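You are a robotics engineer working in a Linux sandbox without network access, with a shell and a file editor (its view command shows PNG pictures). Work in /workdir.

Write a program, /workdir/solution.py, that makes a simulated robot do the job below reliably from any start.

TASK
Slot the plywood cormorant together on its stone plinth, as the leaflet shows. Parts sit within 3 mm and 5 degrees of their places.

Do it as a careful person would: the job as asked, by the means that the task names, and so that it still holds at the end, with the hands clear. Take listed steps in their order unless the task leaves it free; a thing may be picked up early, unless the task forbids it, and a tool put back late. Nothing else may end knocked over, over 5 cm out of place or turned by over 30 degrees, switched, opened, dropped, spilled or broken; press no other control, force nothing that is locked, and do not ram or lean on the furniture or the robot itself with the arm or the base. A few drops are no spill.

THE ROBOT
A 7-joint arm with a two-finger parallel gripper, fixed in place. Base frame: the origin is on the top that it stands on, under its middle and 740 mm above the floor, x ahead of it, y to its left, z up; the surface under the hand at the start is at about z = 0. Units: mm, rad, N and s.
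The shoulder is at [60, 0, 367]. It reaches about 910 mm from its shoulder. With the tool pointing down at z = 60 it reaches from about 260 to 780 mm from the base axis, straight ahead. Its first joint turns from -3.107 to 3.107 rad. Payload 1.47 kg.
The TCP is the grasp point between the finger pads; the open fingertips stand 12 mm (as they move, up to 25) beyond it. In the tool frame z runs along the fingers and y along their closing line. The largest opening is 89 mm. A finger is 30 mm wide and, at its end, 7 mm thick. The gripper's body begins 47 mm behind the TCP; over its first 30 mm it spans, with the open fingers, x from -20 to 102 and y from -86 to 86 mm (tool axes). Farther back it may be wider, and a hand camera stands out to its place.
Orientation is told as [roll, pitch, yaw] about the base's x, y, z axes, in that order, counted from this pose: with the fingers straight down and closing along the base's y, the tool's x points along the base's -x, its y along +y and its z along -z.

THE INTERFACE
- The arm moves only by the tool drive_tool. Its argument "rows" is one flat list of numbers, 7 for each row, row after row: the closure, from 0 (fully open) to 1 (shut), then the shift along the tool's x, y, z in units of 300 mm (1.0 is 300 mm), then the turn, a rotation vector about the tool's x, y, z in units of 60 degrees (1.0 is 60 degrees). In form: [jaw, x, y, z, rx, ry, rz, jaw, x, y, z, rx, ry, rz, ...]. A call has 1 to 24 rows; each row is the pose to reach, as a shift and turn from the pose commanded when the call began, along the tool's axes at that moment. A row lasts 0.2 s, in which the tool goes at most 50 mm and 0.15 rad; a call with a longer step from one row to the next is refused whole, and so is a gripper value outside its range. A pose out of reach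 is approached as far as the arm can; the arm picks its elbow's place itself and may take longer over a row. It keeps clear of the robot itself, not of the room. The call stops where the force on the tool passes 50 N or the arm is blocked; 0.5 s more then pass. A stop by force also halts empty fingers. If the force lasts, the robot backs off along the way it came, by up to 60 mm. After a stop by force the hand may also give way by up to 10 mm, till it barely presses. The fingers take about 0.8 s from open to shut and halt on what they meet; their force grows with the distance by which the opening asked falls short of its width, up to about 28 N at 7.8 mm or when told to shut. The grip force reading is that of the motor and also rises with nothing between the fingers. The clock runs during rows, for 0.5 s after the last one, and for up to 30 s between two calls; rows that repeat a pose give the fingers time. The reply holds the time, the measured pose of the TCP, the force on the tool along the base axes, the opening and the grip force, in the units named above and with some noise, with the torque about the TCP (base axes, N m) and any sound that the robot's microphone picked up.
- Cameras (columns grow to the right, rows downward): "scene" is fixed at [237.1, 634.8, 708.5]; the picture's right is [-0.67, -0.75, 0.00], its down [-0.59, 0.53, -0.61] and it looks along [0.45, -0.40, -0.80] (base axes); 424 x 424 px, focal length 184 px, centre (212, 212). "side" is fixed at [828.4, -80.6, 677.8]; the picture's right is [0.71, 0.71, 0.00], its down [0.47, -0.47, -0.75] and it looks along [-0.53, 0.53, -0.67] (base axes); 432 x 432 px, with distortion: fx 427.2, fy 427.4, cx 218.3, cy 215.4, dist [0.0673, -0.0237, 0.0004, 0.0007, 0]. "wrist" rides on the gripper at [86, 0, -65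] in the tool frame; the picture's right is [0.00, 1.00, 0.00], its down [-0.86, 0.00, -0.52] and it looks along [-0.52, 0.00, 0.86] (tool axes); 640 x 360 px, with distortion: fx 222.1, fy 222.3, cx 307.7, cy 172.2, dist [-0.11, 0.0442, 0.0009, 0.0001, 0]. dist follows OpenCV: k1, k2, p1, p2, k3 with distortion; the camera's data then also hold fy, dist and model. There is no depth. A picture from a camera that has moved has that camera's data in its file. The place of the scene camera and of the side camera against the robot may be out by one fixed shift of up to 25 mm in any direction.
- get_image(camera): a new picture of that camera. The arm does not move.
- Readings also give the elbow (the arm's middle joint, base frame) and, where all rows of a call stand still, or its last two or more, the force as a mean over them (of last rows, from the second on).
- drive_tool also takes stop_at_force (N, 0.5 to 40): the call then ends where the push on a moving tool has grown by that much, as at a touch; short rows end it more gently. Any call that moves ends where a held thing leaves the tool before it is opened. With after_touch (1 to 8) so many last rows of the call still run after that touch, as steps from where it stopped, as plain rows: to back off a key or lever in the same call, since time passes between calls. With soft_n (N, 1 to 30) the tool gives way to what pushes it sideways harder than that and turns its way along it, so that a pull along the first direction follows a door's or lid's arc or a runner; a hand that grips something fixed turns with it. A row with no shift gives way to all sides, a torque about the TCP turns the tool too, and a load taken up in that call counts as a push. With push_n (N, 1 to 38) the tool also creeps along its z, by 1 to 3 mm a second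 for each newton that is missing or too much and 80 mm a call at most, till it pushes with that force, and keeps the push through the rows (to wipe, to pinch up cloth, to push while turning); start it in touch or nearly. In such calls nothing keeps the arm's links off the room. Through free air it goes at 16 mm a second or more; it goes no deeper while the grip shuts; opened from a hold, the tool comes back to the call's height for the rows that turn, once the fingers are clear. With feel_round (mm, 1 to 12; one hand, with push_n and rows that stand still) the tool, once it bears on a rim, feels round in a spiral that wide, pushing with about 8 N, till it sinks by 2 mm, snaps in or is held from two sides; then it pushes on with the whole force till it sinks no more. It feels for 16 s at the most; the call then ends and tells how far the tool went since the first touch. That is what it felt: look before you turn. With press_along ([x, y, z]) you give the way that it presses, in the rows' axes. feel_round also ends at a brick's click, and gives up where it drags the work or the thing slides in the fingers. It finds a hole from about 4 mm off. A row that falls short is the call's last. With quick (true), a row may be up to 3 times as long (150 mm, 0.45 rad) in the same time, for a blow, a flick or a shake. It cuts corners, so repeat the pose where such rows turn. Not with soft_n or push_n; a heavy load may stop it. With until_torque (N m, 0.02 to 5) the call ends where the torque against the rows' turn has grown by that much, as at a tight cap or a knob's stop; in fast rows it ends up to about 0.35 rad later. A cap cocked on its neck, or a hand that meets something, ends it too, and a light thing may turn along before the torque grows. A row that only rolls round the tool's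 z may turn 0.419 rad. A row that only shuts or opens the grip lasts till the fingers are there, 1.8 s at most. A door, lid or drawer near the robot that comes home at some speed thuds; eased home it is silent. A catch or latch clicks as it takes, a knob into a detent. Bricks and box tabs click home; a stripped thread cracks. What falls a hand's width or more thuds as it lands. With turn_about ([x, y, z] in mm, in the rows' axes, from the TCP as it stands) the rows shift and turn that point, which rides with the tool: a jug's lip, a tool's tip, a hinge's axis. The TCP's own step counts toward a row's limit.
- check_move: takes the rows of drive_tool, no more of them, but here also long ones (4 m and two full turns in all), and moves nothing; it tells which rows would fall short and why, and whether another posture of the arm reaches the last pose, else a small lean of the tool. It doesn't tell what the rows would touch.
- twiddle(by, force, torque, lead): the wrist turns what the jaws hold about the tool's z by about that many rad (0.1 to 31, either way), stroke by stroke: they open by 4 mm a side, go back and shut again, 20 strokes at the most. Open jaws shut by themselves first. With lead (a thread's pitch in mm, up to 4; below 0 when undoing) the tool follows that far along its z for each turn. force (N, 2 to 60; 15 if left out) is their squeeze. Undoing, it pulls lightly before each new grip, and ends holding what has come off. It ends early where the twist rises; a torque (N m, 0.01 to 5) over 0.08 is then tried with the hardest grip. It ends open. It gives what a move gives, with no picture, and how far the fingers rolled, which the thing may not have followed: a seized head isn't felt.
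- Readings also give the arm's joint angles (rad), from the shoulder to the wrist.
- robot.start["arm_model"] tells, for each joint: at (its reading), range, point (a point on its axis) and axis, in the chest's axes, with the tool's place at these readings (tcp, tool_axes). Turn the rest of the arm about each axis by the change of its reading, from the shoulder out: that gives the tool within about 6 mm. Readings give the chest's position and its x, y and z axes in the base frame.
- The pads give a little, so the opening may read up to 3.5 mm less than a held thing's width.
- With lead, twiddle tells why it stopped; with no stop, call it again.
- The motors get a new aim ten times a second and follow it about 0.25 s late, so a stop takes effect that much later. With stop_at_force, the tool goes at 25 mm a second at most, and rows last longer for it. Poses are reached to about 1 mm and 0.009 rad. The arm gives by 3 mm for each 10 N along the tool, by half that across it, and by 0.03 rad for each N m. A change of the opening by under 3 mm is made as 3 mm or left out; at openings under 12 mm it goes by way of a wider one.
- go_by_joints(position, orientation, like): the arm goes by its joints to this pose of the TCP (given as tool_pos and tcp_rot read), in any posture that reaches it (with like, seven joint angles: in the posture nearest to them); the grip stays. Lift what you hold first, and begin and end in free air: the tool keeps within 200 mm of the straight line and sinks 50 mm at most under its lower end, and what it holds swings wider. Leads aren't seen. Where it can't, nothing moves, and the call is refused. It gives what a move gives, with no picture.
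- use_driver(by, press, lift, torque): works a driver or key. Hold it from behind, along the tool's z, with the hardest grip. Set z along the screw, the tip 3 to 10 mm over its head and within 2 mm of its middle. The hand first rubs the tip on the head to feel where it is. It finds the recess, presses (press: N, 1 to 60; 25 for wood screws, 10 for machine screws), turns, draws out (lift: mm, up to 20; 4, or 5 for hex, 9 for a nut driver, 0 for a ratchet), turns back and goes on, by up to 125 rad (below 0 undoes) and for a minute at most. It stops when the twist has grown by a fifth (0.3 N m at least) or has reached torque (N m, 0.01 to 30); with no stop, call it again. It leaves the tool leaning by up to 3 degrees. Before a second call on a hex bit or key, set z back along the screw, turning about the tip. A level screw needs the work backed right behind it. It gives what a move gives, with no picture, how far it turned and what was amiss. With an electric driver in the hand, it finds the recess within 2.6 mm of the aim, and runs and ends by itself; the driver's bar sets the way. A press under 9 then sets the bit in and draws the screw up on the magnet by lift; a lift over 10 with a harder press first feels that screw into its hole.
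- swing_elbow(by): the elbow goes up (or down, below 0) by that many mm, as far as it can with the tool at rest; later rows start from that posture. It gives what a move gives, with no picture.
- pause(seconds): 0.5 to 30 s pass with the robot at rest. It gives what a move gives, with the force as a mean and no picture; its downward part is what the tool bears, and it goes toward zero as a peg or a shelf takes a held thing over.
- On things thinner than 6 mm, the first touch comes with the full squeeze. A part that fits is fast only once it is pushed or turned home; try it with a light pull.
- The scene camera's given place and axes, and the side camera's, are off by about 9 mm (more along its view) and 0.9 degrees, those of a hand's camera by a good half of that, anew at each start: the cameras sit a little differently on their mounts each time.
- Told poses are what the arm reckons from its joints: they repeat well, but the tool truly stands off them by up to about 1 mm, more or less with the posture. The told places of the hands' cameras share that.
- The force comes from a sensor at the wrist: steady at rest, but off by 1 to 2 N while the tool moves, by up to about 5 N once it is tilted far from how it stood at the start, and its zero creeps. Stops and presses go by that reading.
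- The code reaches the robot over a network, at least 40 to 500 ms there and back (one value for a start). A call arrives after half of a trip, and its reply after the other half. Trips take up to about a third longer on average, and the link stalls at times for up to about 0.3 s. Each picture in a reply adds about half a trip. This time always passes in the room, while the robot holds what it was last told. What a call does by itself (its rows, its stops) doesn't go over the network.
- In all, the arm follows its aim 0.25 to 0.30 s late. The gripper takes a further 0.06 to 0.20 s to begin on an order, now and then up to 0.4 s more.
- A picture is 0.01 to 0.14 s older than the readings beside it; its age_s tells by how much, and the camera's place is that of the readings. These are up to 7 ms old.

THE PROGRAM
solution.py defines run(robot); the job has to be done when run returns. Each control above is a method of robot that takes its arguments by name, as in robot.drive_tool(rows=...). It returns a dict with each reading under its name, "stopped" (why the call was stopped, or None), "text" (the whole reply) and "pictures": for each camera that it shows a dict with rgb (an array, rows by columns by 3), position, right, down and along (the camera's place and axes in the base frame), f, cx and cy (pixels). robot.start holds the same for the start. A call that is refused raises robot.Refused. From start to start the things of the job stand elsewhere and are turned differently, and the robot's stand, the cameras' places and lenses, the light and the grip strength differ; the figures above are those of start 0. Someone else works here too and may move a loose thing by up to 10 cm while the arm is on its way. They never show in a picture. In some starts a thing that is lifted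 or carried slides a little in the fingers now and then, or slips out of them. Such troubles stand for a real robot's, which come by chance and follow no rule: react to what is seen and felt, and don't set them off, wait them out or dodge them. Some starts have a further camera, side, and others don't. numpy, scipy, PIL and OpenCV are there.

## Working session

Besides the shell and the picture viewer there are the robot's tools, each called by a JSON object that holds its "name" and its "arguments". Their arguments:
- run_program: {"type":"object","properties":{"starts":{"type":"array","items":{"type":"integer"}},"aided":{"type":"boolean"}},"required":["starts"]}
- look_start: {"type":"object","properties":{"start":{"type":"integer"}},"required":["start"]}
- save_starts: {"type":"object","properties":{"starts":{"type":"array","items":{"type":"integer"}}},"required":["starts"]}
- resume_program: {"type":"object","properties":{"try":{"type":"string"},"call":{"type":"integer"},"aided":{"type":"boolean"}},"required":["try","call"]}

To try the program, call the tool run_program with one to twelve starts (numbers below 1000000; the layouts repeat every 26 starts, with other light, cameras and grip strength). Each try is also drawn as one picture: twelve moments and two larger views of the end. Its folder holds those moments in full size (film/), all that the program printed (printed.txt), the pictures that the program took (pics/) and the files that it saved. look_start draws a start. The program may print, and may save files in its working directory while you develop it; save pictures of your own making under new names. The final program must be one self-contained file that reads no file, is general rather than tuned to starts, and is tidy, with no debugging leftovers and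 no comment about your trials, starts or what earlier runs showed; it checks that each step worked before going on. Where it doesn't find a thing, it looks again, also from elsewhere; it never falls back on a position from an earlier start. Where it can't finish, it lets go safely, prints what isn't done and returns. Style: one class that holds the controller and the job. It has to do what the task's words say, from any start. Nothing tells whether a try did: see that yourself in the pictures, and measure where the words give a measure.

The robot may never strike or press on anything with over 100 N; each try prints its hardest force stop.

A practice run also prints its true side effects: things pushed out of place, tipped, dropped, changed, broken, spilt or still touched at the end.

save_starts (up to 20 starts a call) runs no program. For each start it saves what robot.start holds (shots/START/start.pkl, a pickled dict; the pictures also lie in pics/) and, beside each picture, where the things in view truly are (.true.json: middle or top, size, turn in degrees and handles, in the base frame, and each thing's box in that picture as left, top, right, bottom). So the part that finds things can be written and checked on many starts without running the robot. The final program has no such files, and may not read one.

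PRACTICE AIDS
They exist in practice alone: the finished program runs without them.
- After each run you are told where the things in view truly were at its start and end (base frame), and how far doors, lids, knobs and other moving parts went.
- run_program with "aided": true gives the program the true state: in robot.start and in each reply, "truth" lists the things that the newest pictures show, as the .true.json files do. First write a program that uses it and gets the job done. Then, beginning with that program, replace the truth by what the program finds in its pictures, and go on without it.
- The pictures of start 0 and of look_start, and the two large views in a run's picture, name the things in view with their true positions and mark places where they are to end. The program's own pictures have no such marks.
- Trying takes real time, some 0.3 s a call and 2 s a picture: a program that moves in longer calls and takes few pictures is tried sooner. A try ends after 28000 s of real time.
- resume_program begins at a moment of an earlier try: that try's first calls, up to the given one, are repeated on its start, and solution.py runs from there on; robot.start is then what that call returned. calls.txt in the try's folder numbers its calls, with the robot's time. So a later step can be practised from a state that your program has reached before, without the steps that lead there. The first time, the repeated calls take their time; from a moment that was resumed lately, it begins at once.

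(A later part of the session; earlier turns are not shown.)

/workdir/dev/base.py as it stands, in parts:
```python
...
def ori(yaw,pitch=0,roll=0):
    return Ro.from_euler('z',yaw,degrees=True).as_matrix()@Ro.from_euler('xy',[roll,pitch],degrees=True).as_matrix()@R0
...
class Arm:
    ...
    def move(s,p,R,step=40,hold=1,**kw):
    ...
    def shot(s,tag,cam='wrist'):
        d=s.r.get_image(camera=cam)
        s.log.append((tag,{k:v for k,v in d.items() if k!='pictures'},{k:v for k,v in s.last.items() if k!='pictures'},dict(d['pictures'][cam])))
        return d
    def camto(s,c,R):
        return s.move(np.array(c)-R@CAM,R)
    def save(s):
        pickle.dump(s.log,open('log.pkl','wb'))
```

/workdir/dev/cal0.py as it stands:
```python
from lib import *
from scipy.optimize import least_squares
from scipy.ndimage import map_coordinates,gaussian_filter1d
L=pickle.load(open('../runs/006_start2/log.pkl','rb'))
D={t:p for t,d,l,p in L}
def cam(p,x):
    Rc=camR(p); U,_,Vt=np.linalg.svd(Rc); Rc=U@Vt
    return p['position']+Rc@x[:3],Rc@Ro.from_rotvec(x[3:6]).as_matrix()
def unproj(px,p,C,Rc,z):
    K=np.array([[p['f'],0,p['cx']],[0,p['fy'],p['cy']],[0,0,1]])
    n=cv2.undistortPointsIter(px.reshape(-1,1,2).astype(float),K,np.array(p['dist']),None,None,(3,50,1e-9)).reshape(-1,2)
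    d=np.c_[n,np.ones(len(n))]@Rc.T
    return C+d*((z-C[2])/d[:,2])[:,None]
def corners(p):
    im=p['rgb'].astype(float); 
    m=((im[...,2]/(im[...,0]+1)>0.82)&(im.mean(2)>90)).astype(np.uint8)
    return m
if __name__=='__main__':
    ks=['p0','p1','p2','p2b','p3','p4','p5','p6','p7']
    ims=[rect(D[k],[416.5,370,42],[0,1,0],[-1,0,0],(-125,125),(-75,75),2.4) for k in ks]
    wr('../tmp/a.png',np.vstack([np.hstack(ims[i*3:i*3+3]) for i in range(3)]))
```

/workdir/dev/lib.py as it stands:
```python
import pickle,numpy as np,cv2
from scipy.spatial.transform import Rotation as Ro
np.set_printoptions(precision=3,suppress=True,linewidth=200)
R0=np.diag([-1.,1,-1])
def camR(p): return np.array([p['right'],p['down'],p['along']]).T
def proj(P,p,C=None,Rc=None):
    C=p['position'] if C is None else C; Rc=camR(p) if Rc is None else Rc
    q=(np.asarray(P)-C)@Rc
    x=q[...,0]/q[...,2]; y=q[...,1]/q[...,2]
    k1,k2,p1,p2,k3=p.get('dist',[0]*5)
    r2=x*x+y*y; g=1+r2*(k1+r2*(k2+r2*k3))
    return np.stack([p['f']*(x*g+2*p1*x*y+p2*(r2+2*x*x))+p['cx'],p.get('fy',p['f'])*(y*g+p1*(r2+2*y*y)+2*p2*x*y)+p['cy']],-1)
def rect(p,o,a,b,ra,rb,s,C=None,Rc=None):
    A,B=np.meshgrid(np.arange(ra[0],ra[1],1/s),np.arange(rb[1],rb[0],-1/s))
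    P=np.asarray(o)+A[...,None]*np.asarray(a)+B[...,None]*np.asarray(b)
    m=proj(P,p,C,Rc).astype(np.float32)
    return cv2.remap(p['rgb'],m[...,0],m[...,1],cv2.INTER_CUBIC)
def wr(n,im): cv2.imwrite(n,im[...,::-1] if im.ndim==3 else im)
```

View /workdir/tmp/a.png

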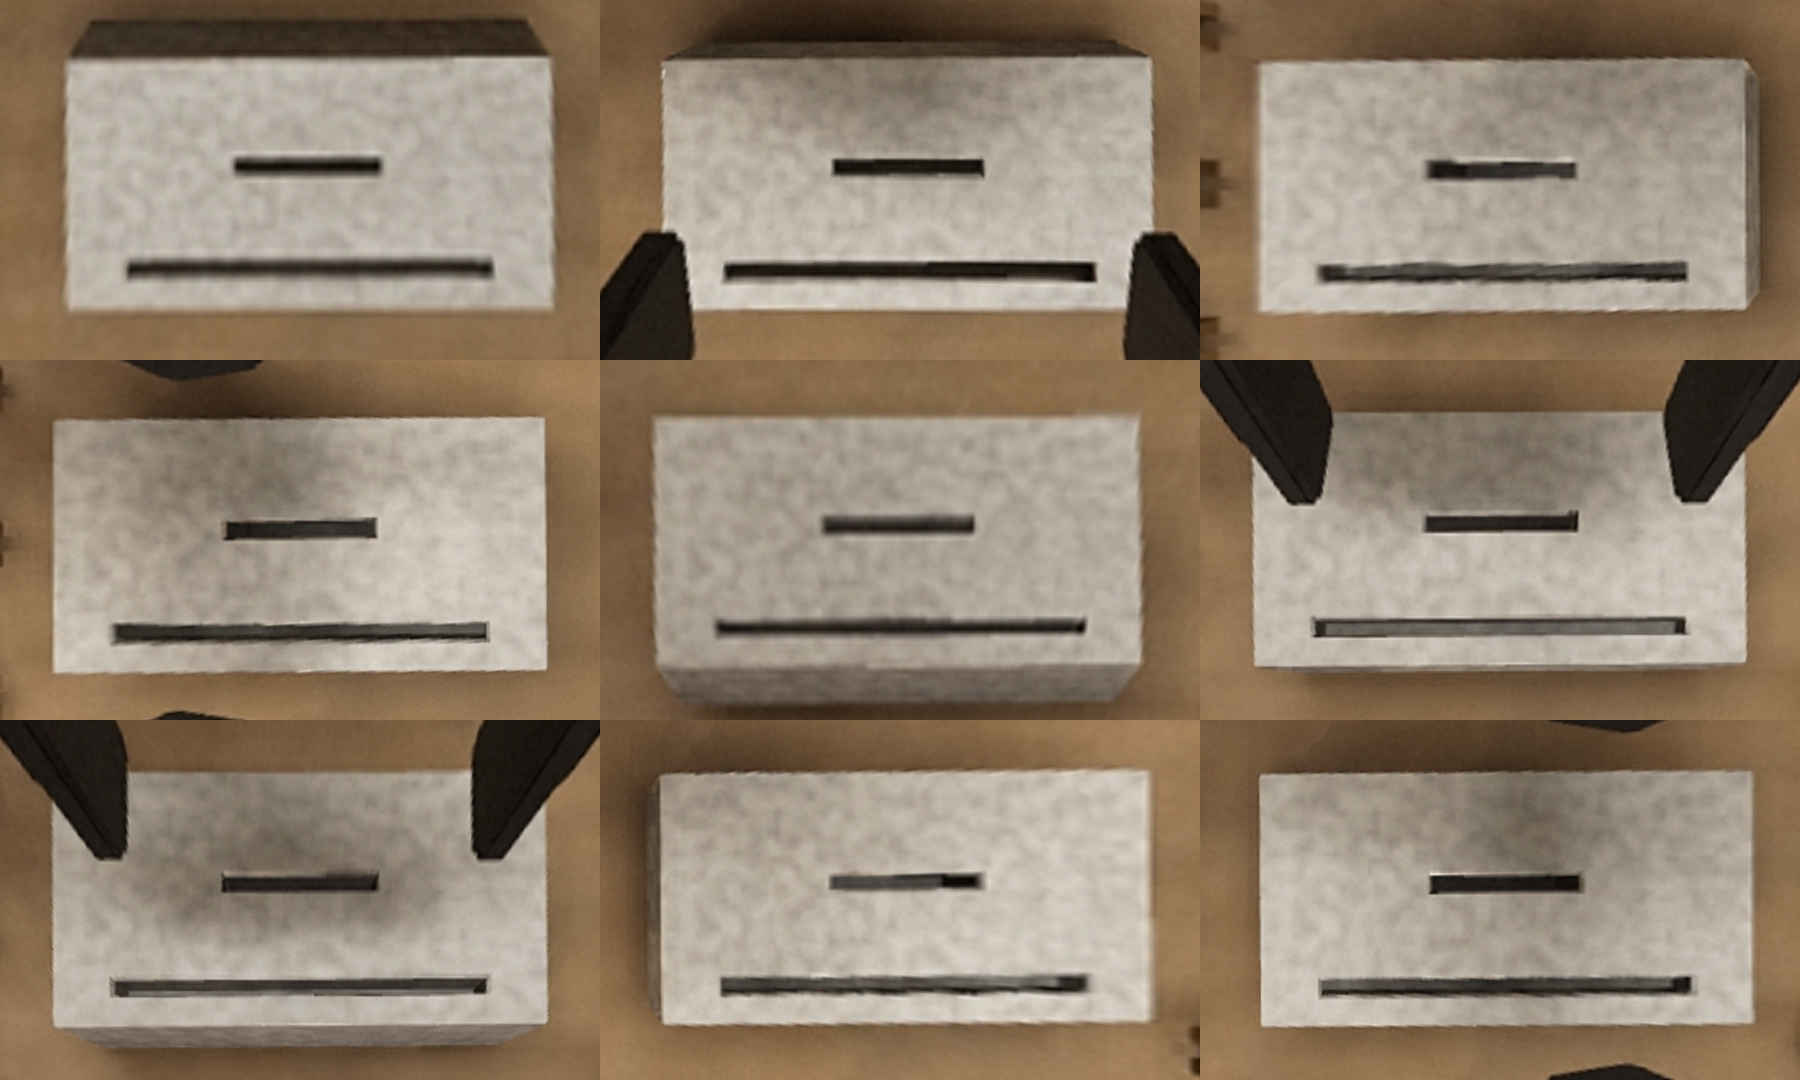

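```bash
cd /workdir/dev; cat > cal1.py <<'E'
from cal0 import *
ks=['p0','p1','p2','p2b','p3','p4','p5','p6','p7']
def model(g):
    a,b=g[0]/2,g[1]/2
    P=[];N=[]
    for t in np.linspace(-.93,.93,40):
        P+= [[t*a,b,0],[t*a,-b,0]]; N+=[[0,1,0],[0,-1,0]]
    for t in np.linspace(-.9,.9,20):
        P+= [[a,t*b,0],[-a,t*b,0]]; N+=[[1,0,0],[-1,0,0]]
    return np.array(P),np.array(N,float)
def world(x,P): return P@Ro.from_euler('z',x[9]).as_matrix().T+x[6:9]
def meas(p,x,rng):
    C,Rc=cam(p,x); P,N=model(x[10:12]); Pw=world(x,P); Nw=world(x,P+N)-Pw
    a=proj(Pw,p,C,Rc); T=np.cross([0,0,1],Nw); t=proj(Pw+T,p,C,Rc)-a; t/=np.linalg.norm(t,axis=1)[:,None]
    n=np.c_[t[:,1],-t[:,0]]; n*=np.sign(((proj(Pw+Nw,p,C,Rc)-a)*n).sum(1))[:,None]
    s=np.arange(-rng-2,rng+2.01,.25)
    im=p['rgb'].astype(float); 
    f=im[...,2]
    pr=0
    for k in (-1,0,1):
        q=a[:,None]+k*t[:,None]+s[None,:,None]*n[:,None]
        pr=pr+map_coordinates(f,[q[...,1],q[...,0]],order=1,mode='nearest')/3
    g=-gaussian_filter1d(pr,2.5,axis=1,order=1)*4
    i=g[:,8:-8].argmax(1)+8; r=np.arange(len(i))
    off=(g[r,i-1]-g[r,i+1])/(2*(g[r,i-1]-2*g[r,i]+g[r,i+1])-1e-9)
    d=s[i]+.25*np.clip(off,-1,1)
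    vis=((C-Pw)*Nw).sum(1)<0
    ok=(g[r,i]>8)&(pr[r,np.minimum(i+8,len(s)-1)]>30)&vis&(a[:,0]>3)&(a[:,0]<636)&(a[:,1]>3)&(a[:,1]<356)
    return np.nonzero(ok)[0],(a+d[:,None]*n)[ok],n[ok]
x=np.array([0,0,0,0,0,0,416.5,370,42,np.pi/2,200,103,0,1.])
def fit(x,free,ks):
  for rng in (8,4,2,1.5):
    M={k:meas(D[k],x,rng) for k in ks}
    def res(y,split=False):
        z=x.copy(); z[free]=y; out=[]
        for k in ks:
            i,m,n=M[k]; p=dict(D[k]); p['f']*=z[13]; p['fy']*=z[13]; C,Rc=cam(p,z)
            out.append(((proj(world(z,model(z[10:12])[0][i]),p,C,Rc)-m)*n).sum(1)+z[12])
        return out if split else np.concatenate(out)
    s=least_squares(res,x[free],loss='soft_l1',f_scale=.3,x_scale='jac'); x=x.copy(); x[free]=s.x
  print(x,[ (len(r),round(float(np.median(np.abs(r))),2)) for r in res(s.x,True)])
  return x
if __name__=='__main__':
    x=fit(x,list(range(10)),ks)
    x1=fit(x,list(range(10))+[12],ks)
    fit(x,list(range(13)),ks)
    fit(x,list(range(14)),ks)
    np.save('x2.npy',x1)
    for k in ks: fit(x1,[6,7,8,9],[k])
E
python3 cal1.py
```

```text
[ -0.056  -1.69    6.332  -0.001  -0.007   0.003 417.086 371.131  39.032   1.572 200.    103.      0.      1.   ] [(80, 0.23), (66, 0.17), (93, 0.27), (109, 0.22), (80, 0.29), (62, 0.07), (66, 0.1), (100, 0.17), (114, 0.16)]
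[ -0.051  -1.468   6.522   0.     -0.007   0.003 417.088 371.127  39.185   1.572 200.    103.     -0.241   1.   ] [(80, 0.26), (66, 0.16), (94, 0.2), (109, 0.16), (80, 0.24), (62, 0.06), (66, 0.1), (100, 0.15), (113, 0.13)]
[ -0.048  -1.595   7.896  -0.001  -0.007   0.003 417.091 371.125  38.804   1.572 197.924 101.55    0.308   1.   ] [(80, 0.25), (66, 0.15), (93, 0.24), (109, 0.19), (80, 0.24), (62, 0.07), (66, 0.13), (100, 0.15), (113, 0.12)]
[ -0.045  -1.585   7.779  -0.001  -0.007   0.003 417.09  371.125  38.851   1.572 197.868 101.549   0.274   1.001] [(80, 0.26), (66, 0.16), (93, 0.25), (108, 0.18), (80, 0.24), (62, 0.07), (66, 0.12), (100, 0.14), (113, 0.13)]
[ -0.051  -1.468   6.522   0.     -0.007   0.003 417.103 371.115  39.799   1.57  200.    103.     -0.241   1.   ] [(80, 0.06)]
[ -0.051  -1.468   6.522   0.     -0.007   0.003 416.974 371.202  39.071   1.569 200.    103.     -0.241   1.   ] [(66, 0.12)]
[ -0.051  -1.468   6.522   0.     -0.007   0.003 416.958 371.62   38.987   1.572 200.    103.     -0.241   1.   ] [(94, 0.1)]
[ -0.051  -1.468   6.522   0.     -0.007   0.003 417.153 371.023  39.257   1.572 200.    103.     -0.241   1.   ] [(109, 0.12)]
[ -0.051  -1.468   6.522   0.     -0.007   0.003 417.641 371.17   39.001   1.572 200.    103.     -0.241   1.   ] [(80, 0.09)]
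[ -0.051  -1.468   6.522   0.     -0.007   0.003 417.124 371.141  39.223   1.574 200.    103.     -0.241   1.   ] [(62, 0.05)]
[ -0.051  -1.468   6.522   0.     -0.007   0.003 416.821 371.154  39.136   1.572 200.    103.     -0.241   1.   ] [(66, 0.11)]
[ -0.051  -1.468   6.522   0.     -0.007   0.003 416.991 371.414  39.257   1.572 200.    103.     -0.241   1.   ] [(100, 0.14)]
[ -0.051  -1.468   6.522   0.     -0.007   0.003 417.13  371.063  39.2     1.572 200.    103.     -0.241   1.   ] [(113, 0.12)]
```

```bash
cd /workdir/dev; cat > faces.py <<'E'
from cal0 import *
x=np.load('x2.npy')
u=np.array([np.cos(x[9]),np.sin(x[9]),0]); v=np.array([-u[1],u[0],0]); ez=np.array([0,0,1.])
O=x[6:9]+36.5*v-42*ez
def face(k,cu,cv_,ra,rb,s,grid=True):
    p=D[k]; C,Rc=cam(p,x)
    im=rect(p,O+cu*u+(cv_-3)*v+12*ez,u,ez,ra,rb,s,C,Rc)
    im=(255*(im/255.)**.65).astype(np.uint8)
    if grid:
        for a in range(int(np.ceil(ra[0]/10))*10,ra[1],10):
            X=int(round((a-ra[0])*s)); cv2.putText(im,str(a),(X-10,12),0,.4,(255,255,255),1)
            for b in range(int(np.ceil(rb[0]/10))*10,rb[1],10):
                Y=int(round((rb[1]-b)*s)); cv2.drawMarker(im,(X,Y),(0,255,255),0,5,1)
                if a==int(np.ceil(ra[0]/10))*10: cv2.putText(im,str(b),(0,Y),0,.4,(255,255,255),1)
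    return im
if __name__=='__main__':
    ims=[face(n,a,b,(-40,40),(-4,64),8) for n,a,b in [('brown',-195,-110),('red',-195,-35),('yellow',-195,40),('tail',-300,40),('orange',-300,-35),('white',-300,-110)]]
    wr('../tmp/a.png',np.vstack([np.hstack(ims[:3]),np.hstack(ims[3:])]))
    wr('../tmp/b.png',np.vstack([face('body0',95,115,(-135,135),(-4,172),7),face('body1',95,115,(-135,135),(30,110),7)]))
E
python3 faces.py
```

```text
(no output)
```

View /workdir/tmp/a.png

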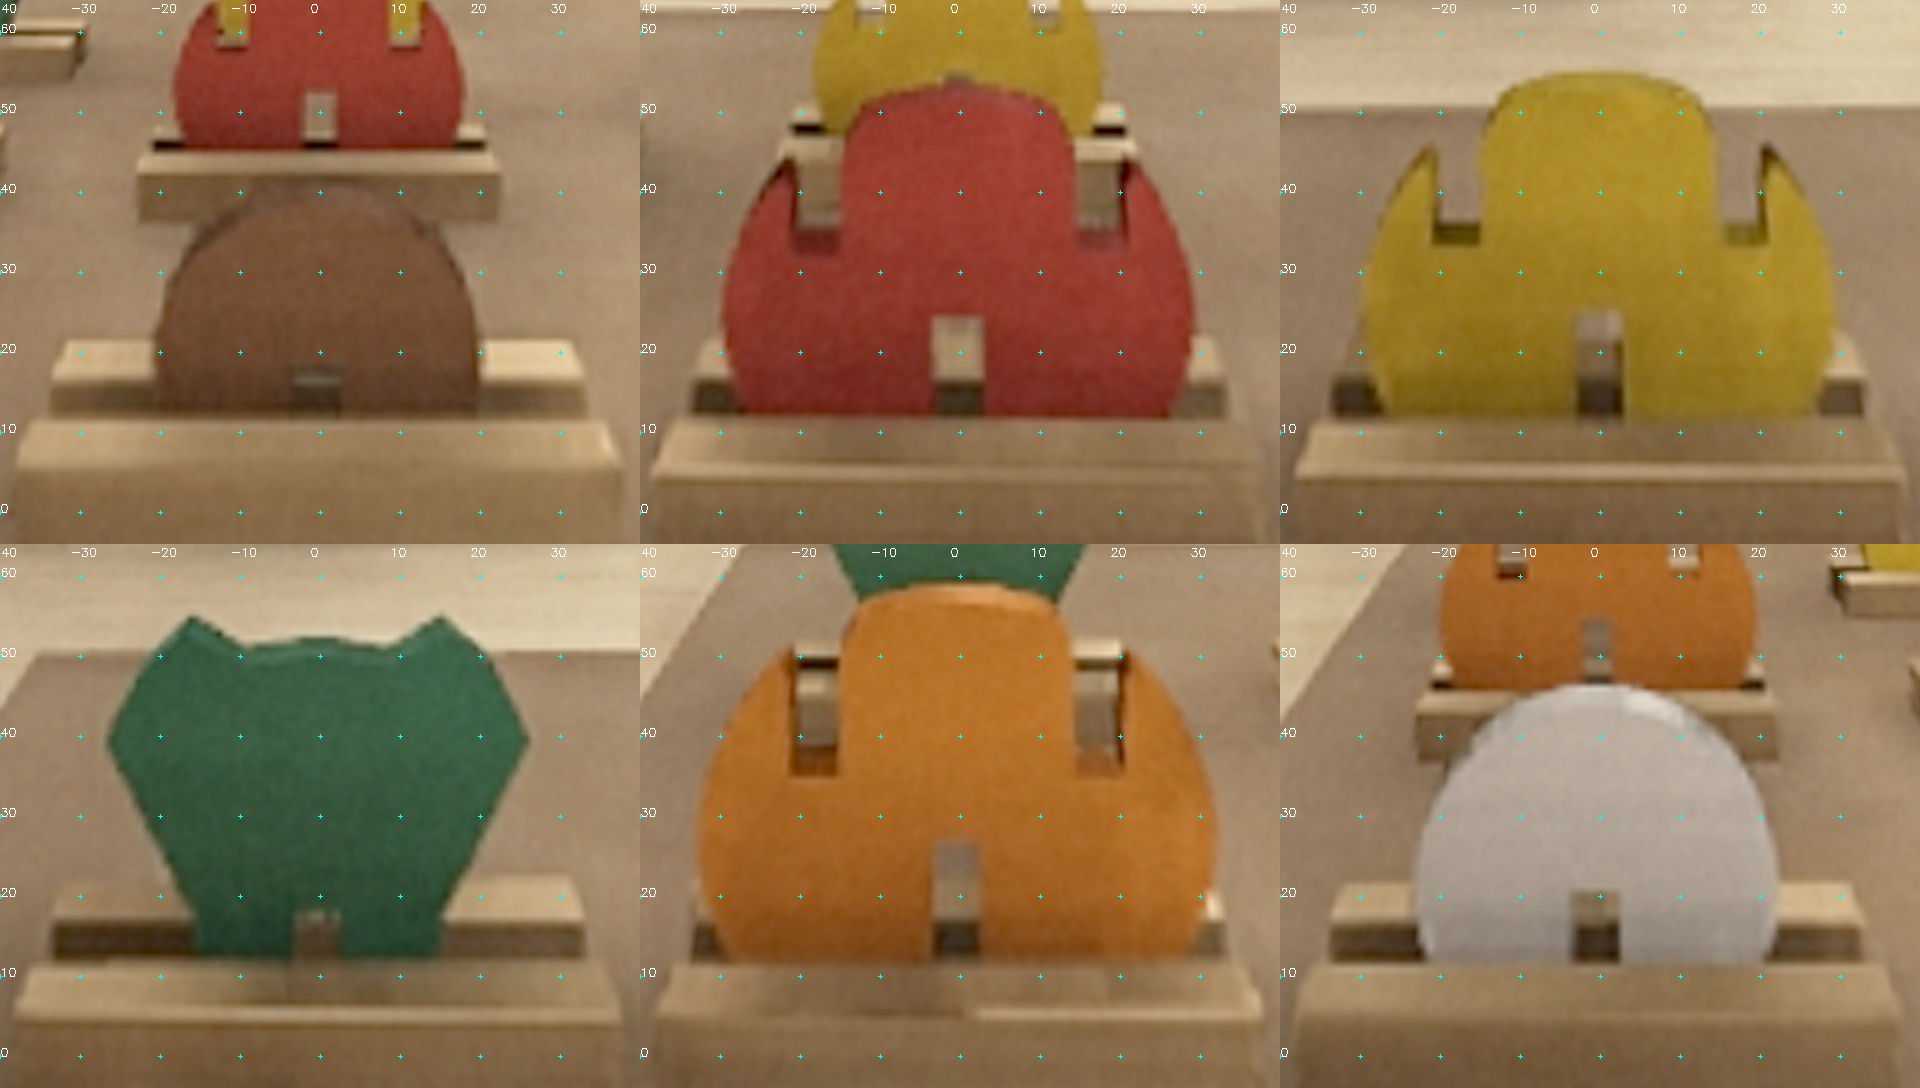

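View /workdir/tmp/b.png

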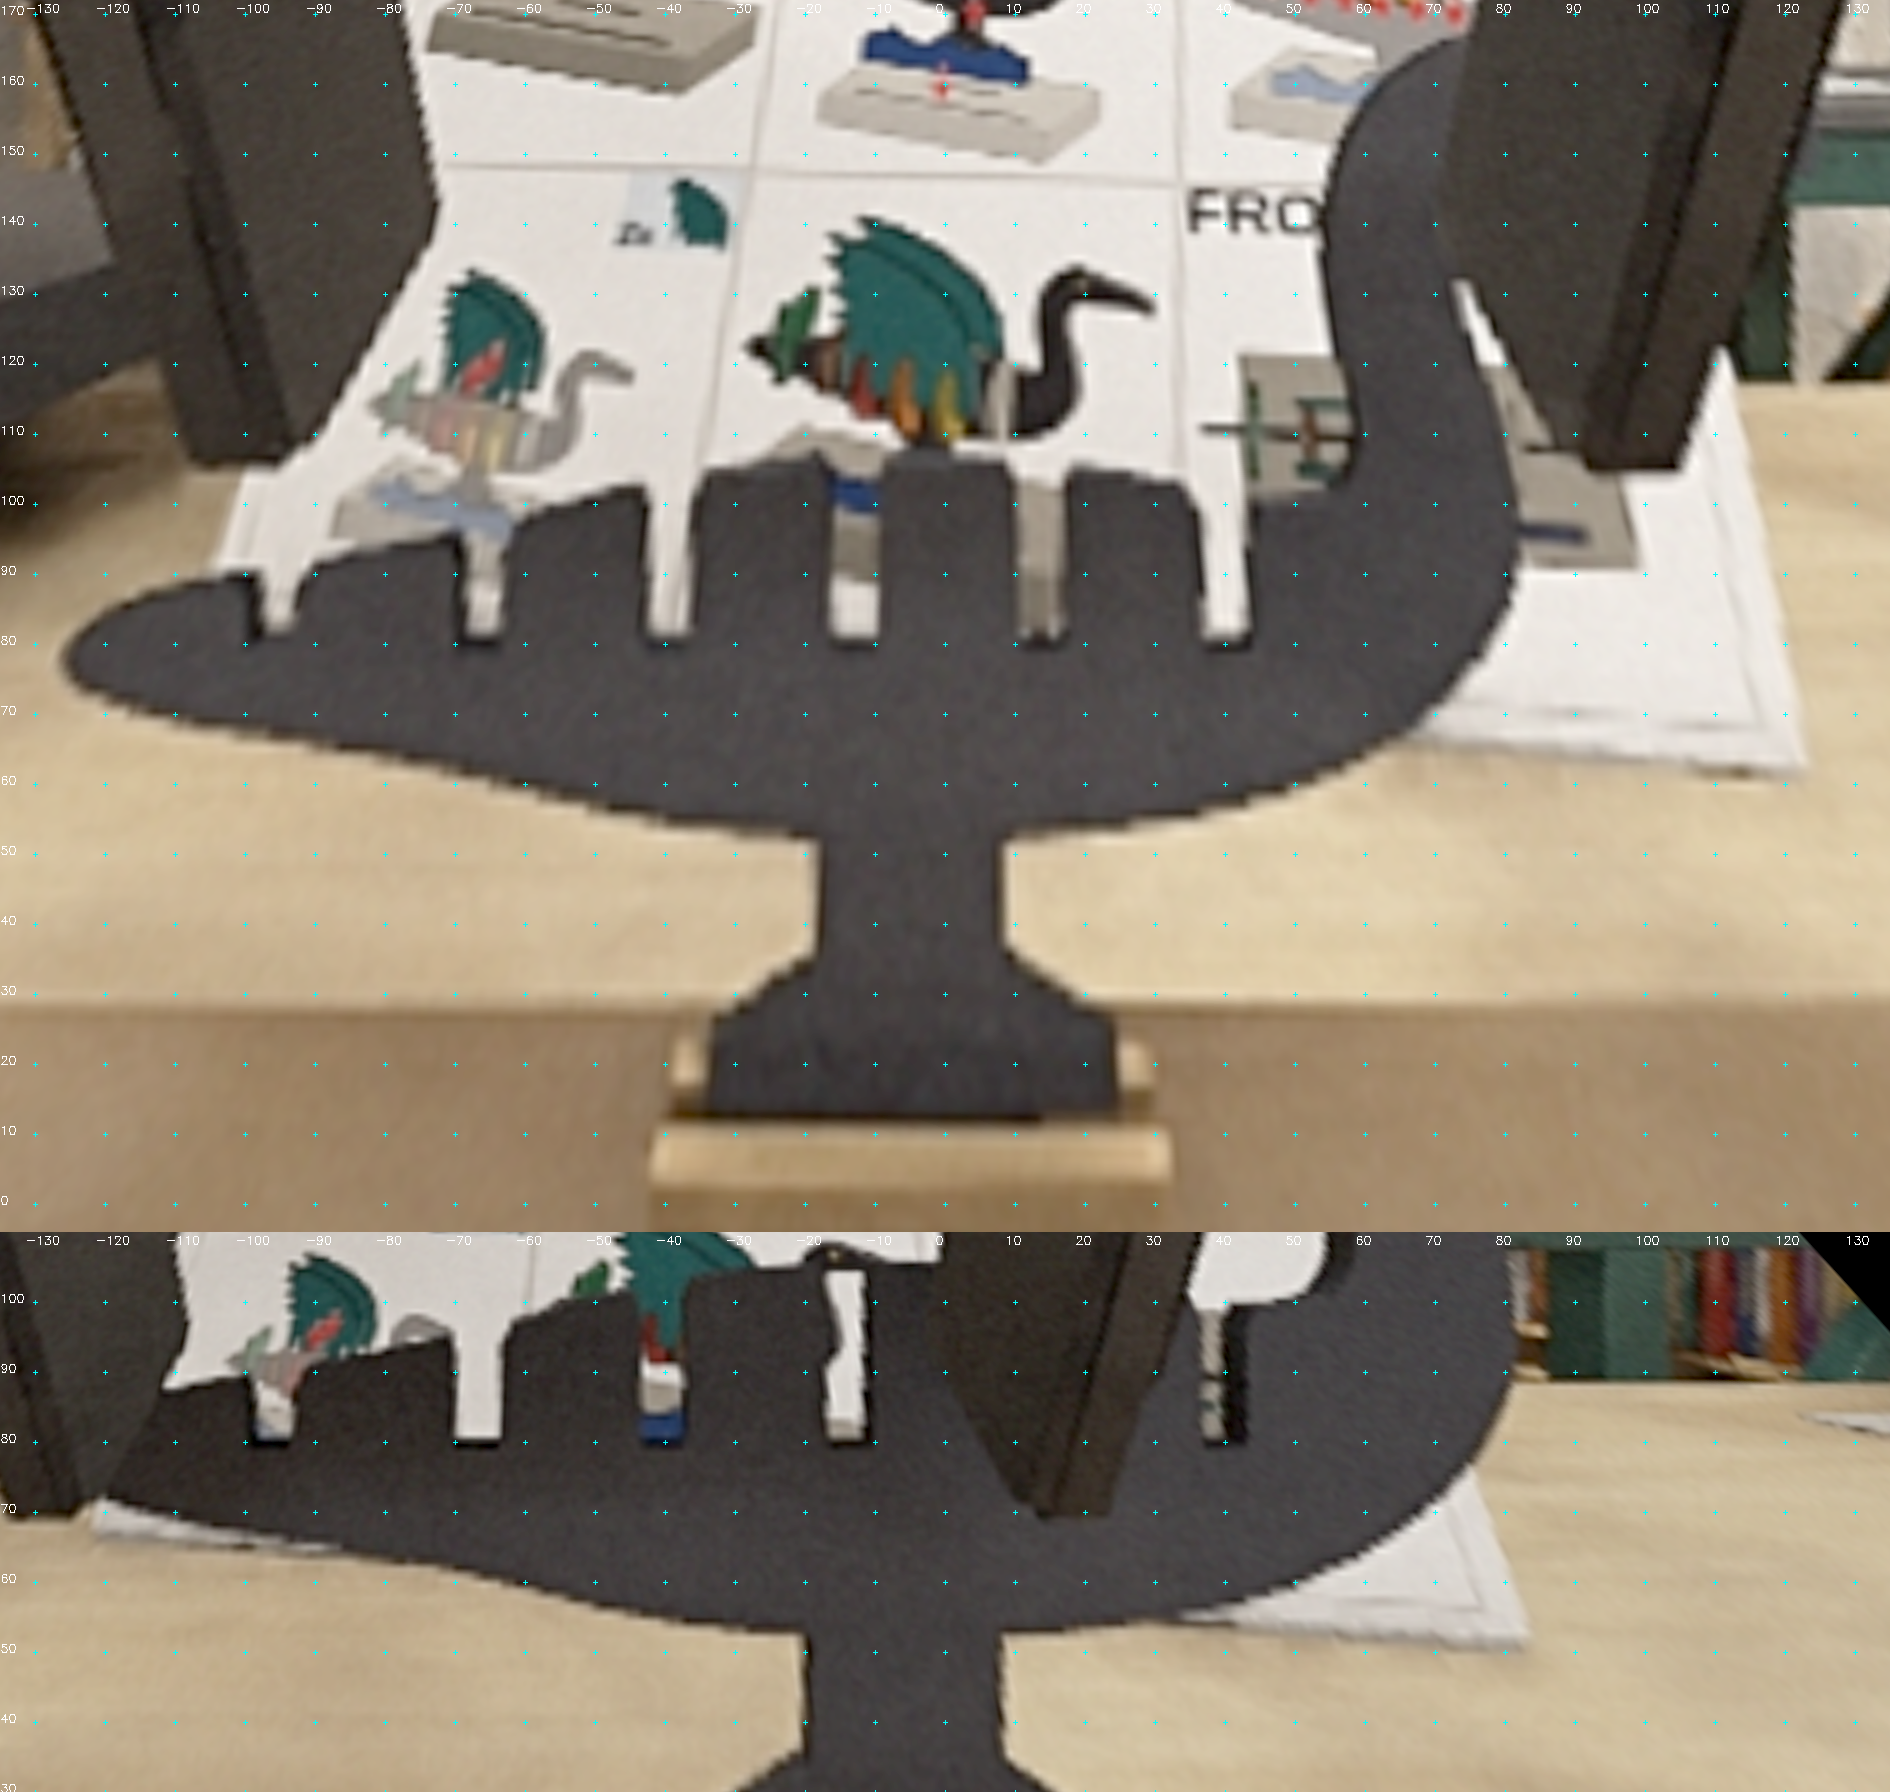

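```bash
cd /workdir/dev; python3 -c "
from faces import *
a=face('wingA',242,40,(-60,60),(-4,100),7); b=face('wingA',232,-35,(-60,60),(-4,100),7)
c=face('wave',240,-110,(-120,120),(-4,46),7)
from cal1 import world
ims=[]
for k in ['p4','p7']:
    p=D[k]; C,Rc=cam(p,x); ims.append(rect(p,x[6:9],u,v,(-120,120),(-45,15),7,C,Rc))
wr('../tmp/a.png',np.vstack([np.hstack([a,b]),c]+ims))
for k in ['p1','p2b','p4','p5','p7','p6']:
    p=D[k]; C,Rc=cam(p,x); im=rect(p,x[6:9],u,v,(-100,100),(-50,50),10,C,Rc).mean(2)
    def span(pr,ax):
        h=(np.median(np.r_[pr[:10],pr[-10:]])+pr.min())/2+10; i=np.nonzero(pr<h)[0]; return round((ax[i[0]]+ax[i[-1]])/2,2),round(abs(ax[i[-1]]-ax[i[0]]),2)
    U=np.arange(-100,100,.1); V=np.arange(50,-50,-.1)
    print(k,'short v',span(im[330:530,800:1200].mean(1),V[330:530]),'u',span(im[410:450,600:1400].mean(0),U[600:1400]),'long v',span(im[780:960,500:1500].mean(1),V[780:960]),'u',span(im[850:880,150:1850].mean(0),U[150:1850]))
"
```

```text
p1 short v (np.float64(7.15), np.float64(6.5)) u (np.float64(0.75), np.float64(61.3)) long v (np.float64(-35.0), np.float64(7.0)) u (np.float64(0.95), np.float64(151.3))
p2b short v (np.float64(6.05), np.float64(7.3)) u (np.float64(0.25), np.float64(60.9)) long v (np.float64(-35.75), np.float64(6.9)) u (np.float64(-0.0), np.float64(151.2))
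p4 short v (np.float64(6.05), np.float64(6.3)) u (np.float64(0.7), np.float64(61.8)) long v (np.float64(-35.9), np.float64(7.0)) u (np.float64(-0.05), np.float64(150.3))
p5 short v (np.float64(6.2), np.float64(6.4)) u (np.float64(-0.05), np.float64(63.1)) long v (np.float64(-35.5), np.float64(6.6)) u (np.float64(-0.15), np.float64(150.5))
p7 short v (np.float64(6.2), np.float64(6.8)) u (np.float64(-0.0), np.float64(61.6)) long v (np.float64(-35.85), np.float64(7.1)) u (np.float64(-0.15), np.float64(150.3))
p6 short v (np.float64(6.4), np.float64(6.4)) u (np.float64(0.25), np.float64(61.1)) long v (np.float64(-35.8), np.float64(6.8)) u (np.float64(-0.5), np.float64(150.0))
```

View /workdir/tmp/a.png

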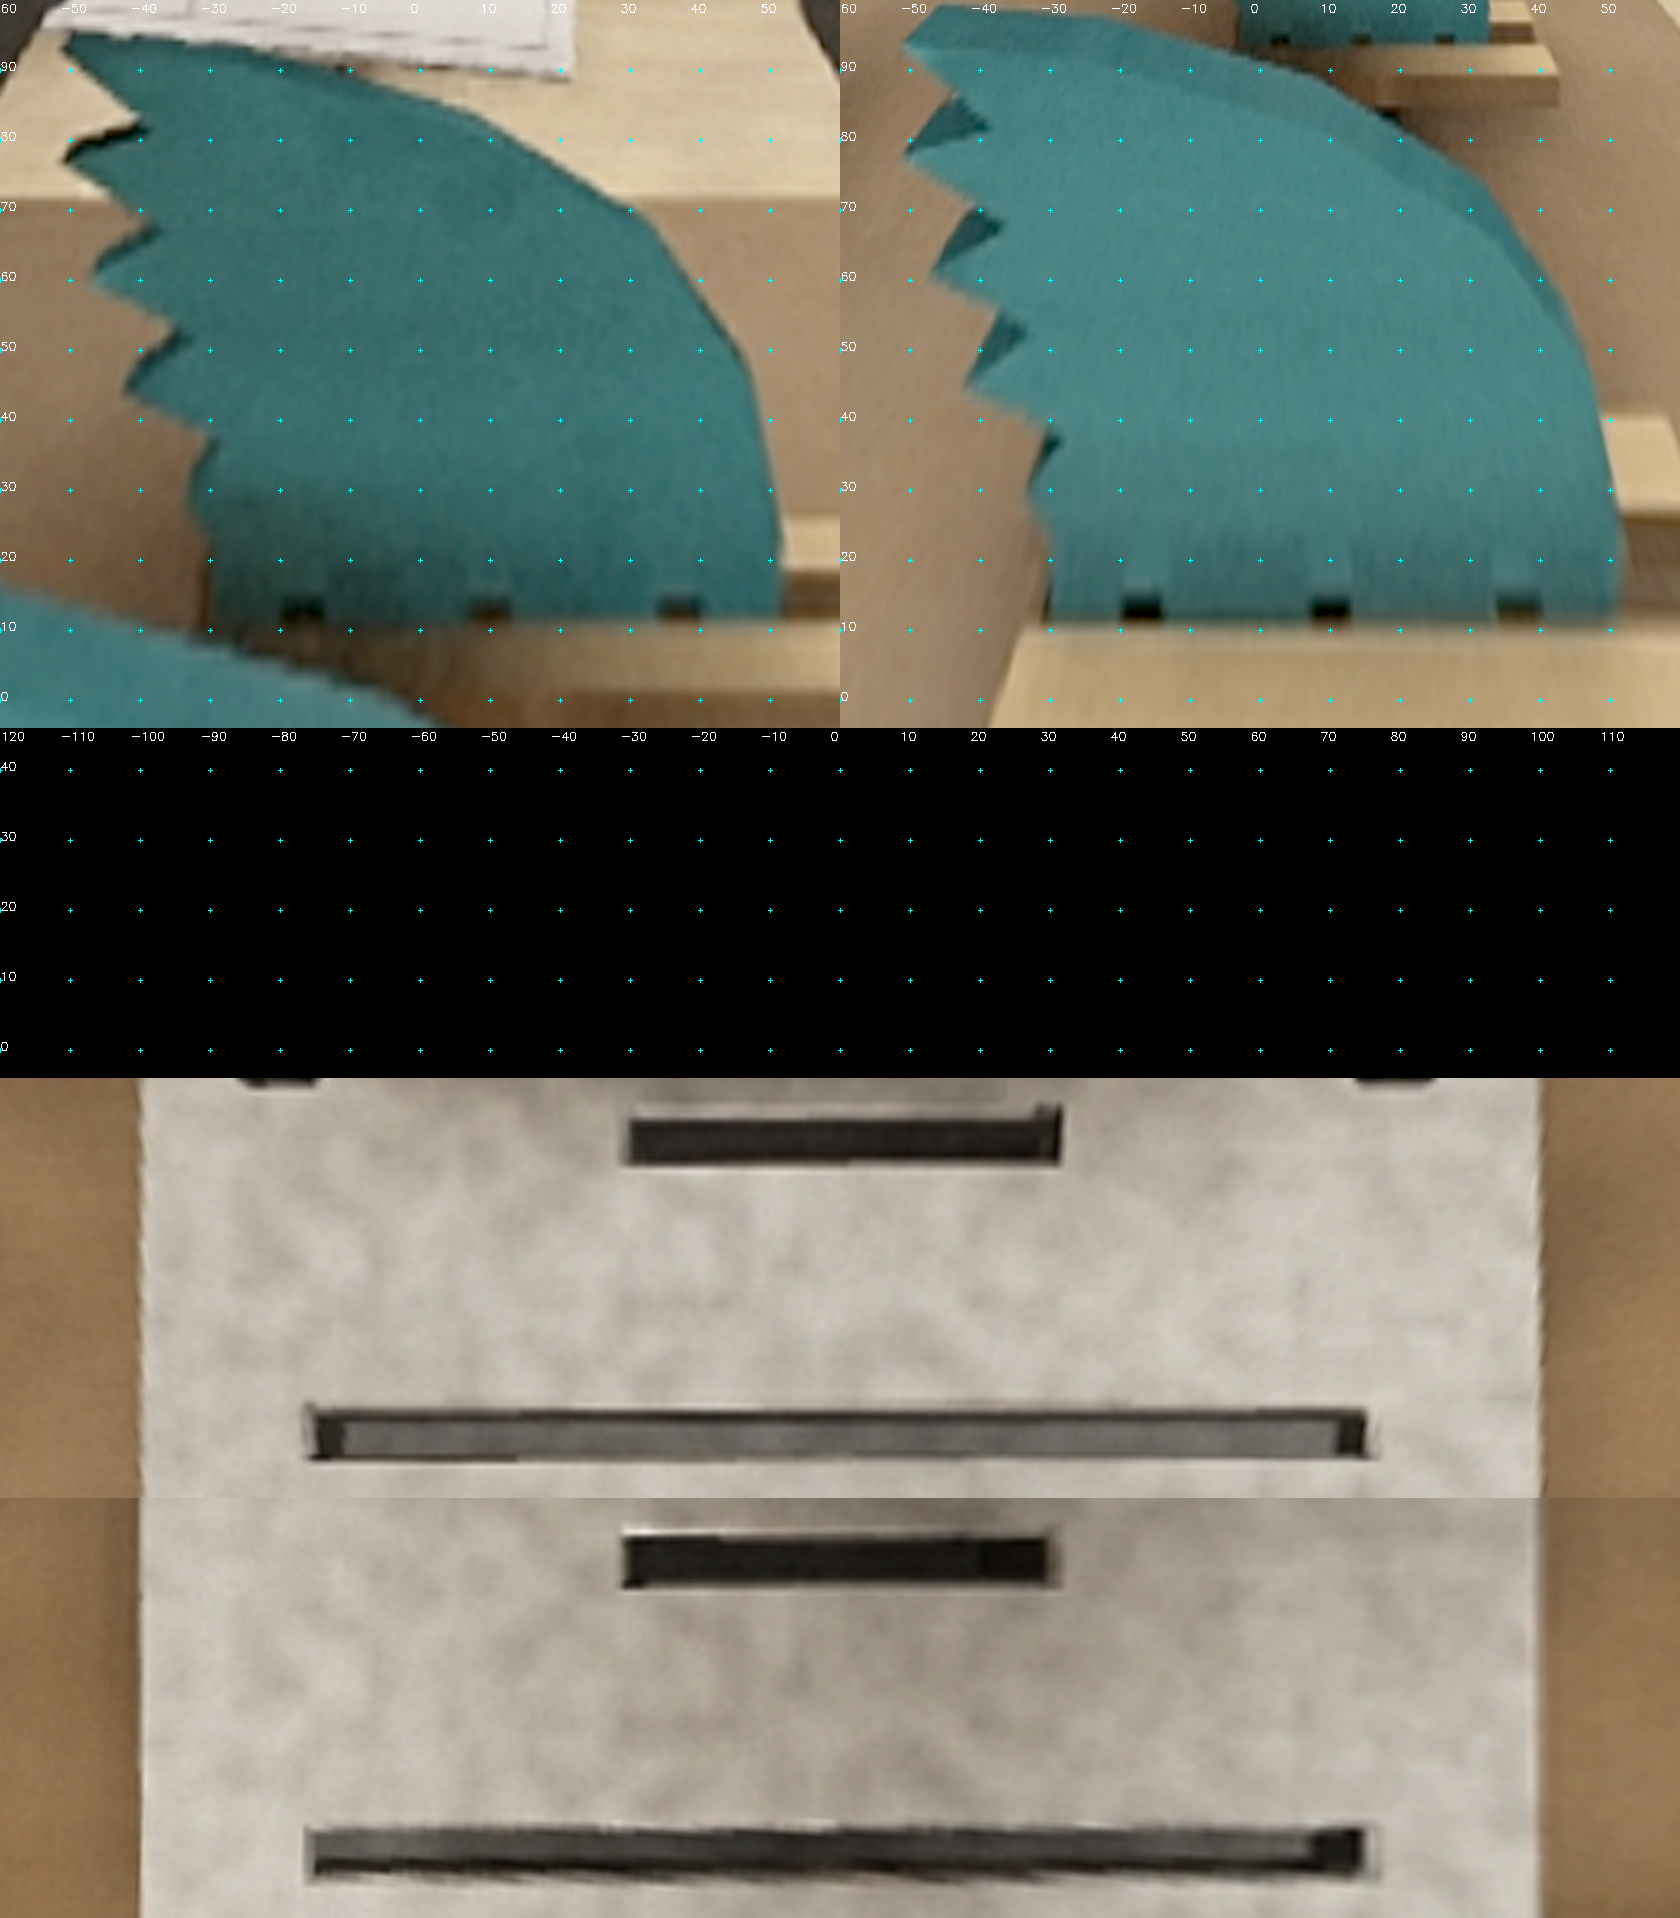

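```bash
cd /workdir; cat > dev/e3.py <<'E'
def run(robot):
    a=Arm(robot)
    B=np.array([380,370,0.]); u=np.array([0,1.,0]); v=np.array([-1.,0,0])
    W=lambda x,y,z:B+x*u+y*v+[0,0,z]
    def raw(rows,tag='',**kw):
        d=robot.drive_tool(rows=[float(x) for r in rows for x in [r[0],*(np.array(r[1:4])/300),*(np.array(r[4:7] if len(r)>4 else [0,0,0])/(np.pi/3))]],**kw); a.last=d
        print(tag,d['t'],d['tool_pos'],d['tcp_rot'],d['ft_force'],d['width'],d['finger_force'],d['stopped']); return d
    a.move([330,370,380],ori(0))
    a.move([400,370,250],ori(-90))
    a.move([400,370,250],ori(-180))
    R=ori(-180,-8); a.camto(W(230,-165,150),R); a.shot('wave')
    a.move([400,370,200],ori(-180))
    for i in range(3): raw([[0,0,0,0]]*2,'hold')
    for i in range(5): raw([[0,.3,0,0]]*2,'x+.3')
    for i in range(3): raw([[0,0,-.3,0]]*2,'y-.3')
    for i in range(3): raw([[0,0,0,10]]*2,'z10')
    for i in range(3): raw([[0,0,0,-10]]*2,'z-10')
    for i in range(2): raw([[0,0,0,0,0,0,.003]]*2,'rz')
    for j in (0,.25,.5,.75,.85,1):
        raw([[j,0,0,0]],'jaw%.2f'%j); a.shot('j%.2f'%j)
        if j in(.25,1): a.shot('sj%.2f'%j,'side')
    a.jaw=1
    a.move(W(70,-20,85),ori(-180))
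    d=raw([[1,0,0,2.5*(i+1)] for i in range(12)],'touch',stop_at_force=3); print(d['text'])
    raw([[1,0,0,0]]*2,'hold'); raw([[1,0,0,-1]]*2,'up1');raw([[1,0,0,-1]]*2,'up1');raw([[1,0,0,-1]]*2,'up1');raw([[1,0,0,-1]]*2,'up1')
    d=raw([[1,0,0,.5*(i+1)] for i in range(16)],'touch',stop_at_force=3); print(d['text'])
    for i in range(4): raw([[1,0,0,.7]]*3,'dn.7')
    raw([[1,0,0,-30]]*2,'up')
    print(robot.check_move(rows=[1,0,0,-.3,0,0,0,1,2,0,0,0,0,0]))
    a.save()
E
cat dev/base.py dev/e3.py > solution.py
```

```text
(no output)
```

{"name": "run_program", "arguments": {"starts": [2]}}

```text
start 2: the program ran to its end; ended at 61 s after 53 calls; force stops 0; side effects: none; picture: runs/007_start2/film.png
truly, at the start (base frame, mm): cormorant body section middle [265.0, 465.0, 95.0], turned 90.0 degrees; plywood rib middle [490.0, 175.0, 31.0], turned 90.0 degrees; plywood rib middle [415.0, 175.0, 37.0], turned 90.0 degrees; plywood rib middle [415.0, 70.0, 40.0], turned 90.0 degrees; plywood rib middle [340.0, 175.0, 38.0], turned 90.0 degrees; plywood rib middle [490.0, 70.0, 33.0], turned 90.0 degrees; tail fan middle [340.0, 70.0, 38.0], turned 90.0 degrees; plywood wing middle [415.0, 602.0, 58.0], turned 90.0 degrees; plywood wing middle [340.0, 612.0, 58.0], turned 90.0 degrees; plywood wave middle [490.0, 610.0, 30.0], turned 90.0 degrees; cormorant leaflet middle [20.0, 475.0, 133.0], turned 79.0 degrees; sculpture board middle [380.0, 370.0, 12.0], turned 90.0 degrees; stone plinth middle [416.0, 370.0, 27.0], turned 90.0 degrees
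truly, at the end (base frame, mm): cormorant body section middle [265.0, 465.0, 95.0], turned 90.0 degrees; plywood rib middle [490.0, 175.0, 31.0], turned 90.0 degrees; plywood rib middle [415.0, 175.0, 37.0], turned 90.0 degrees; plywood rib middle [415.0, 70.0, 40.0], turned 90.0 degrees; plywood rib middle [340.0, 175.0, 38.0], turned 90.0 degrees; plywood rib middle [490.0, 70.0, 33.0], turned 90.0 degrees; tail fan middle [340.0, 70.0, 38.0], turned 90.0 degrees; plywood wing middle [415.0, 602.0, 58.0], turned 90.0 degrees; plywood wing middle [340.0, 612.0, 58.0], turned 90.0 degrees; plywood wave middle [490.0, 610.0, 30.0], turned 90.0 degrees; stone plinth middle [417.0, 370.0, 27.0], turned 90.0 degrees; sculpture board middle [380.0, 370.0, 12.0], turned 90.0 degrees; cormorant leaflet middle [20.0, 475.0, 133.0], turned 79.0 degrees
g as the tool got
t: 47.0
tool_pos: [400.9, 439.7, 67.2]
tcp_rot: [-0.002, 0.0, 3.136]
ft_force: [0.7, 0.3, 0.7]
wrist_torque: [-0.03, 0.09, 0.0]
width: 0.0
finger_force: 17.2
joint angles: [1.059, 0.703, -0.154, 1.866, 0.182, 0.586, 0.794]
elbow: [179.2, 195.9, 556.9]
joints allow a turn about the tool's z of: [2.793, -4.538]
chest position: [0.2, -0.0, 367.1]
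chest axes: [[1.0, 0.0, 0.0], [0.0, 1.0, 0.0], [0.0, 0.0, 1.0]]
stopped in row 9: the force on the tool changed by as much as was asked; the commanded pose now lies on the row's line, as far along as the tool got
hold 48.1 [400.8, 439.6, 67.2] [-0.002, 0.0, 3.136] [0.3, 0.1, 0.6] 0.0 16.3 None
up1 49.1 [400.6, 439.7, 68.2] [-0.002, 0.0, 3.136] [0.3, -0.3, 0.5] 0.0 18.5 None
up1 50.2 [400.7, 439.3, 69.2] [-0.002, 0.0, 3.136] [0.4, 0.1, 0.2] 0.0 18.2 None
up1 51.3 [400.9, 439.4, 69.9] [-0.002, 0.0, 3.136] [0.0, -0.2, 0.2] 0.0 17.7 None
up1 52.4 [400.0, 440.1, 70.8] [-0.002, 0.0, 3.136] [0.2, -0.3, 0.2] 0.0 17.7 None
touch 55.1 [400.2, 440.1, 66.9] [0.0, 0.0, 3.136] [0.2, -0.4, 0.7] 0.0 15.7 stopped in row 10: the force on the tool changed by as much as was asked; the commanded pose now lies on the row's line, as far along as the tool got
t: 55.1
tool_pos: [400.2, 440.1, 66.9]
tcp_rot: [0.0, 0.0, 3.136]
ft_force: [0.2, -0.4, 0.7]
wrist_torque: [0.04, 0.04, 0.0]
width: 0.0
finger_force: 15.7
joint angles: [1.059, 0.703, -0.154, 1.864, 0.182, 0.586, 0.796]
elbow: [178.9, 196.0, 556.8]
joints allow a turn about the tool's z of: [2.793, -4.538]
chest position: [0.2, -0.0, 367.1]
chest axes: [[1.0, 0.0, 0.0], [0.0, 1.0, 0.0], [0.0, 0.0, 1.0]]
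stopped in row 10: the force on the tool changed by as much as was asked; the commanded pose now lies on the row's line, as far along as the tool got
dn.7 56.3 [400.3, 440.2, 66.9] [-0.002, 0.0, 3.135] [-0.2, -0.8, 2.9] 0.0 15.4 None
dn.7 57.6 [400.3, 440.2, 66.9] [-0.002, 0.0, 3.135] [-0.2, -0.7, 3.2] 0.0 16.3 None
dn.7 58.9 [400.3, 440.2, 66.9] [0.0, 0.0, 3.135] [-1.2, -1.9, 5.3] 0.0 15.9 None
dn.7 60.2 [400.3, 440.3, 66.8] [0.0, 0.0, 3.135] [-2.0, -2.9, 7.5] 0.0 15.8 None
up 61.2 [400.5, 439.7, 94.8] [-0.002, 0.0, 3.136] [0.0, -0.2, 0.7] 0.0 18.0 None
{'stopped': None, 'text': 'would fall short: row 2 (row 2: the arm is stretched; short by 367.0 mm and 0.0 rad; no clear posture reaches the last pose from here)', 'would fall short': 'row 2 (row 2: the arm is stretched; short by 367.0 mm and 0.0 rad; no clear posture reaches the last pose from here)', 'pictures': {}}
```

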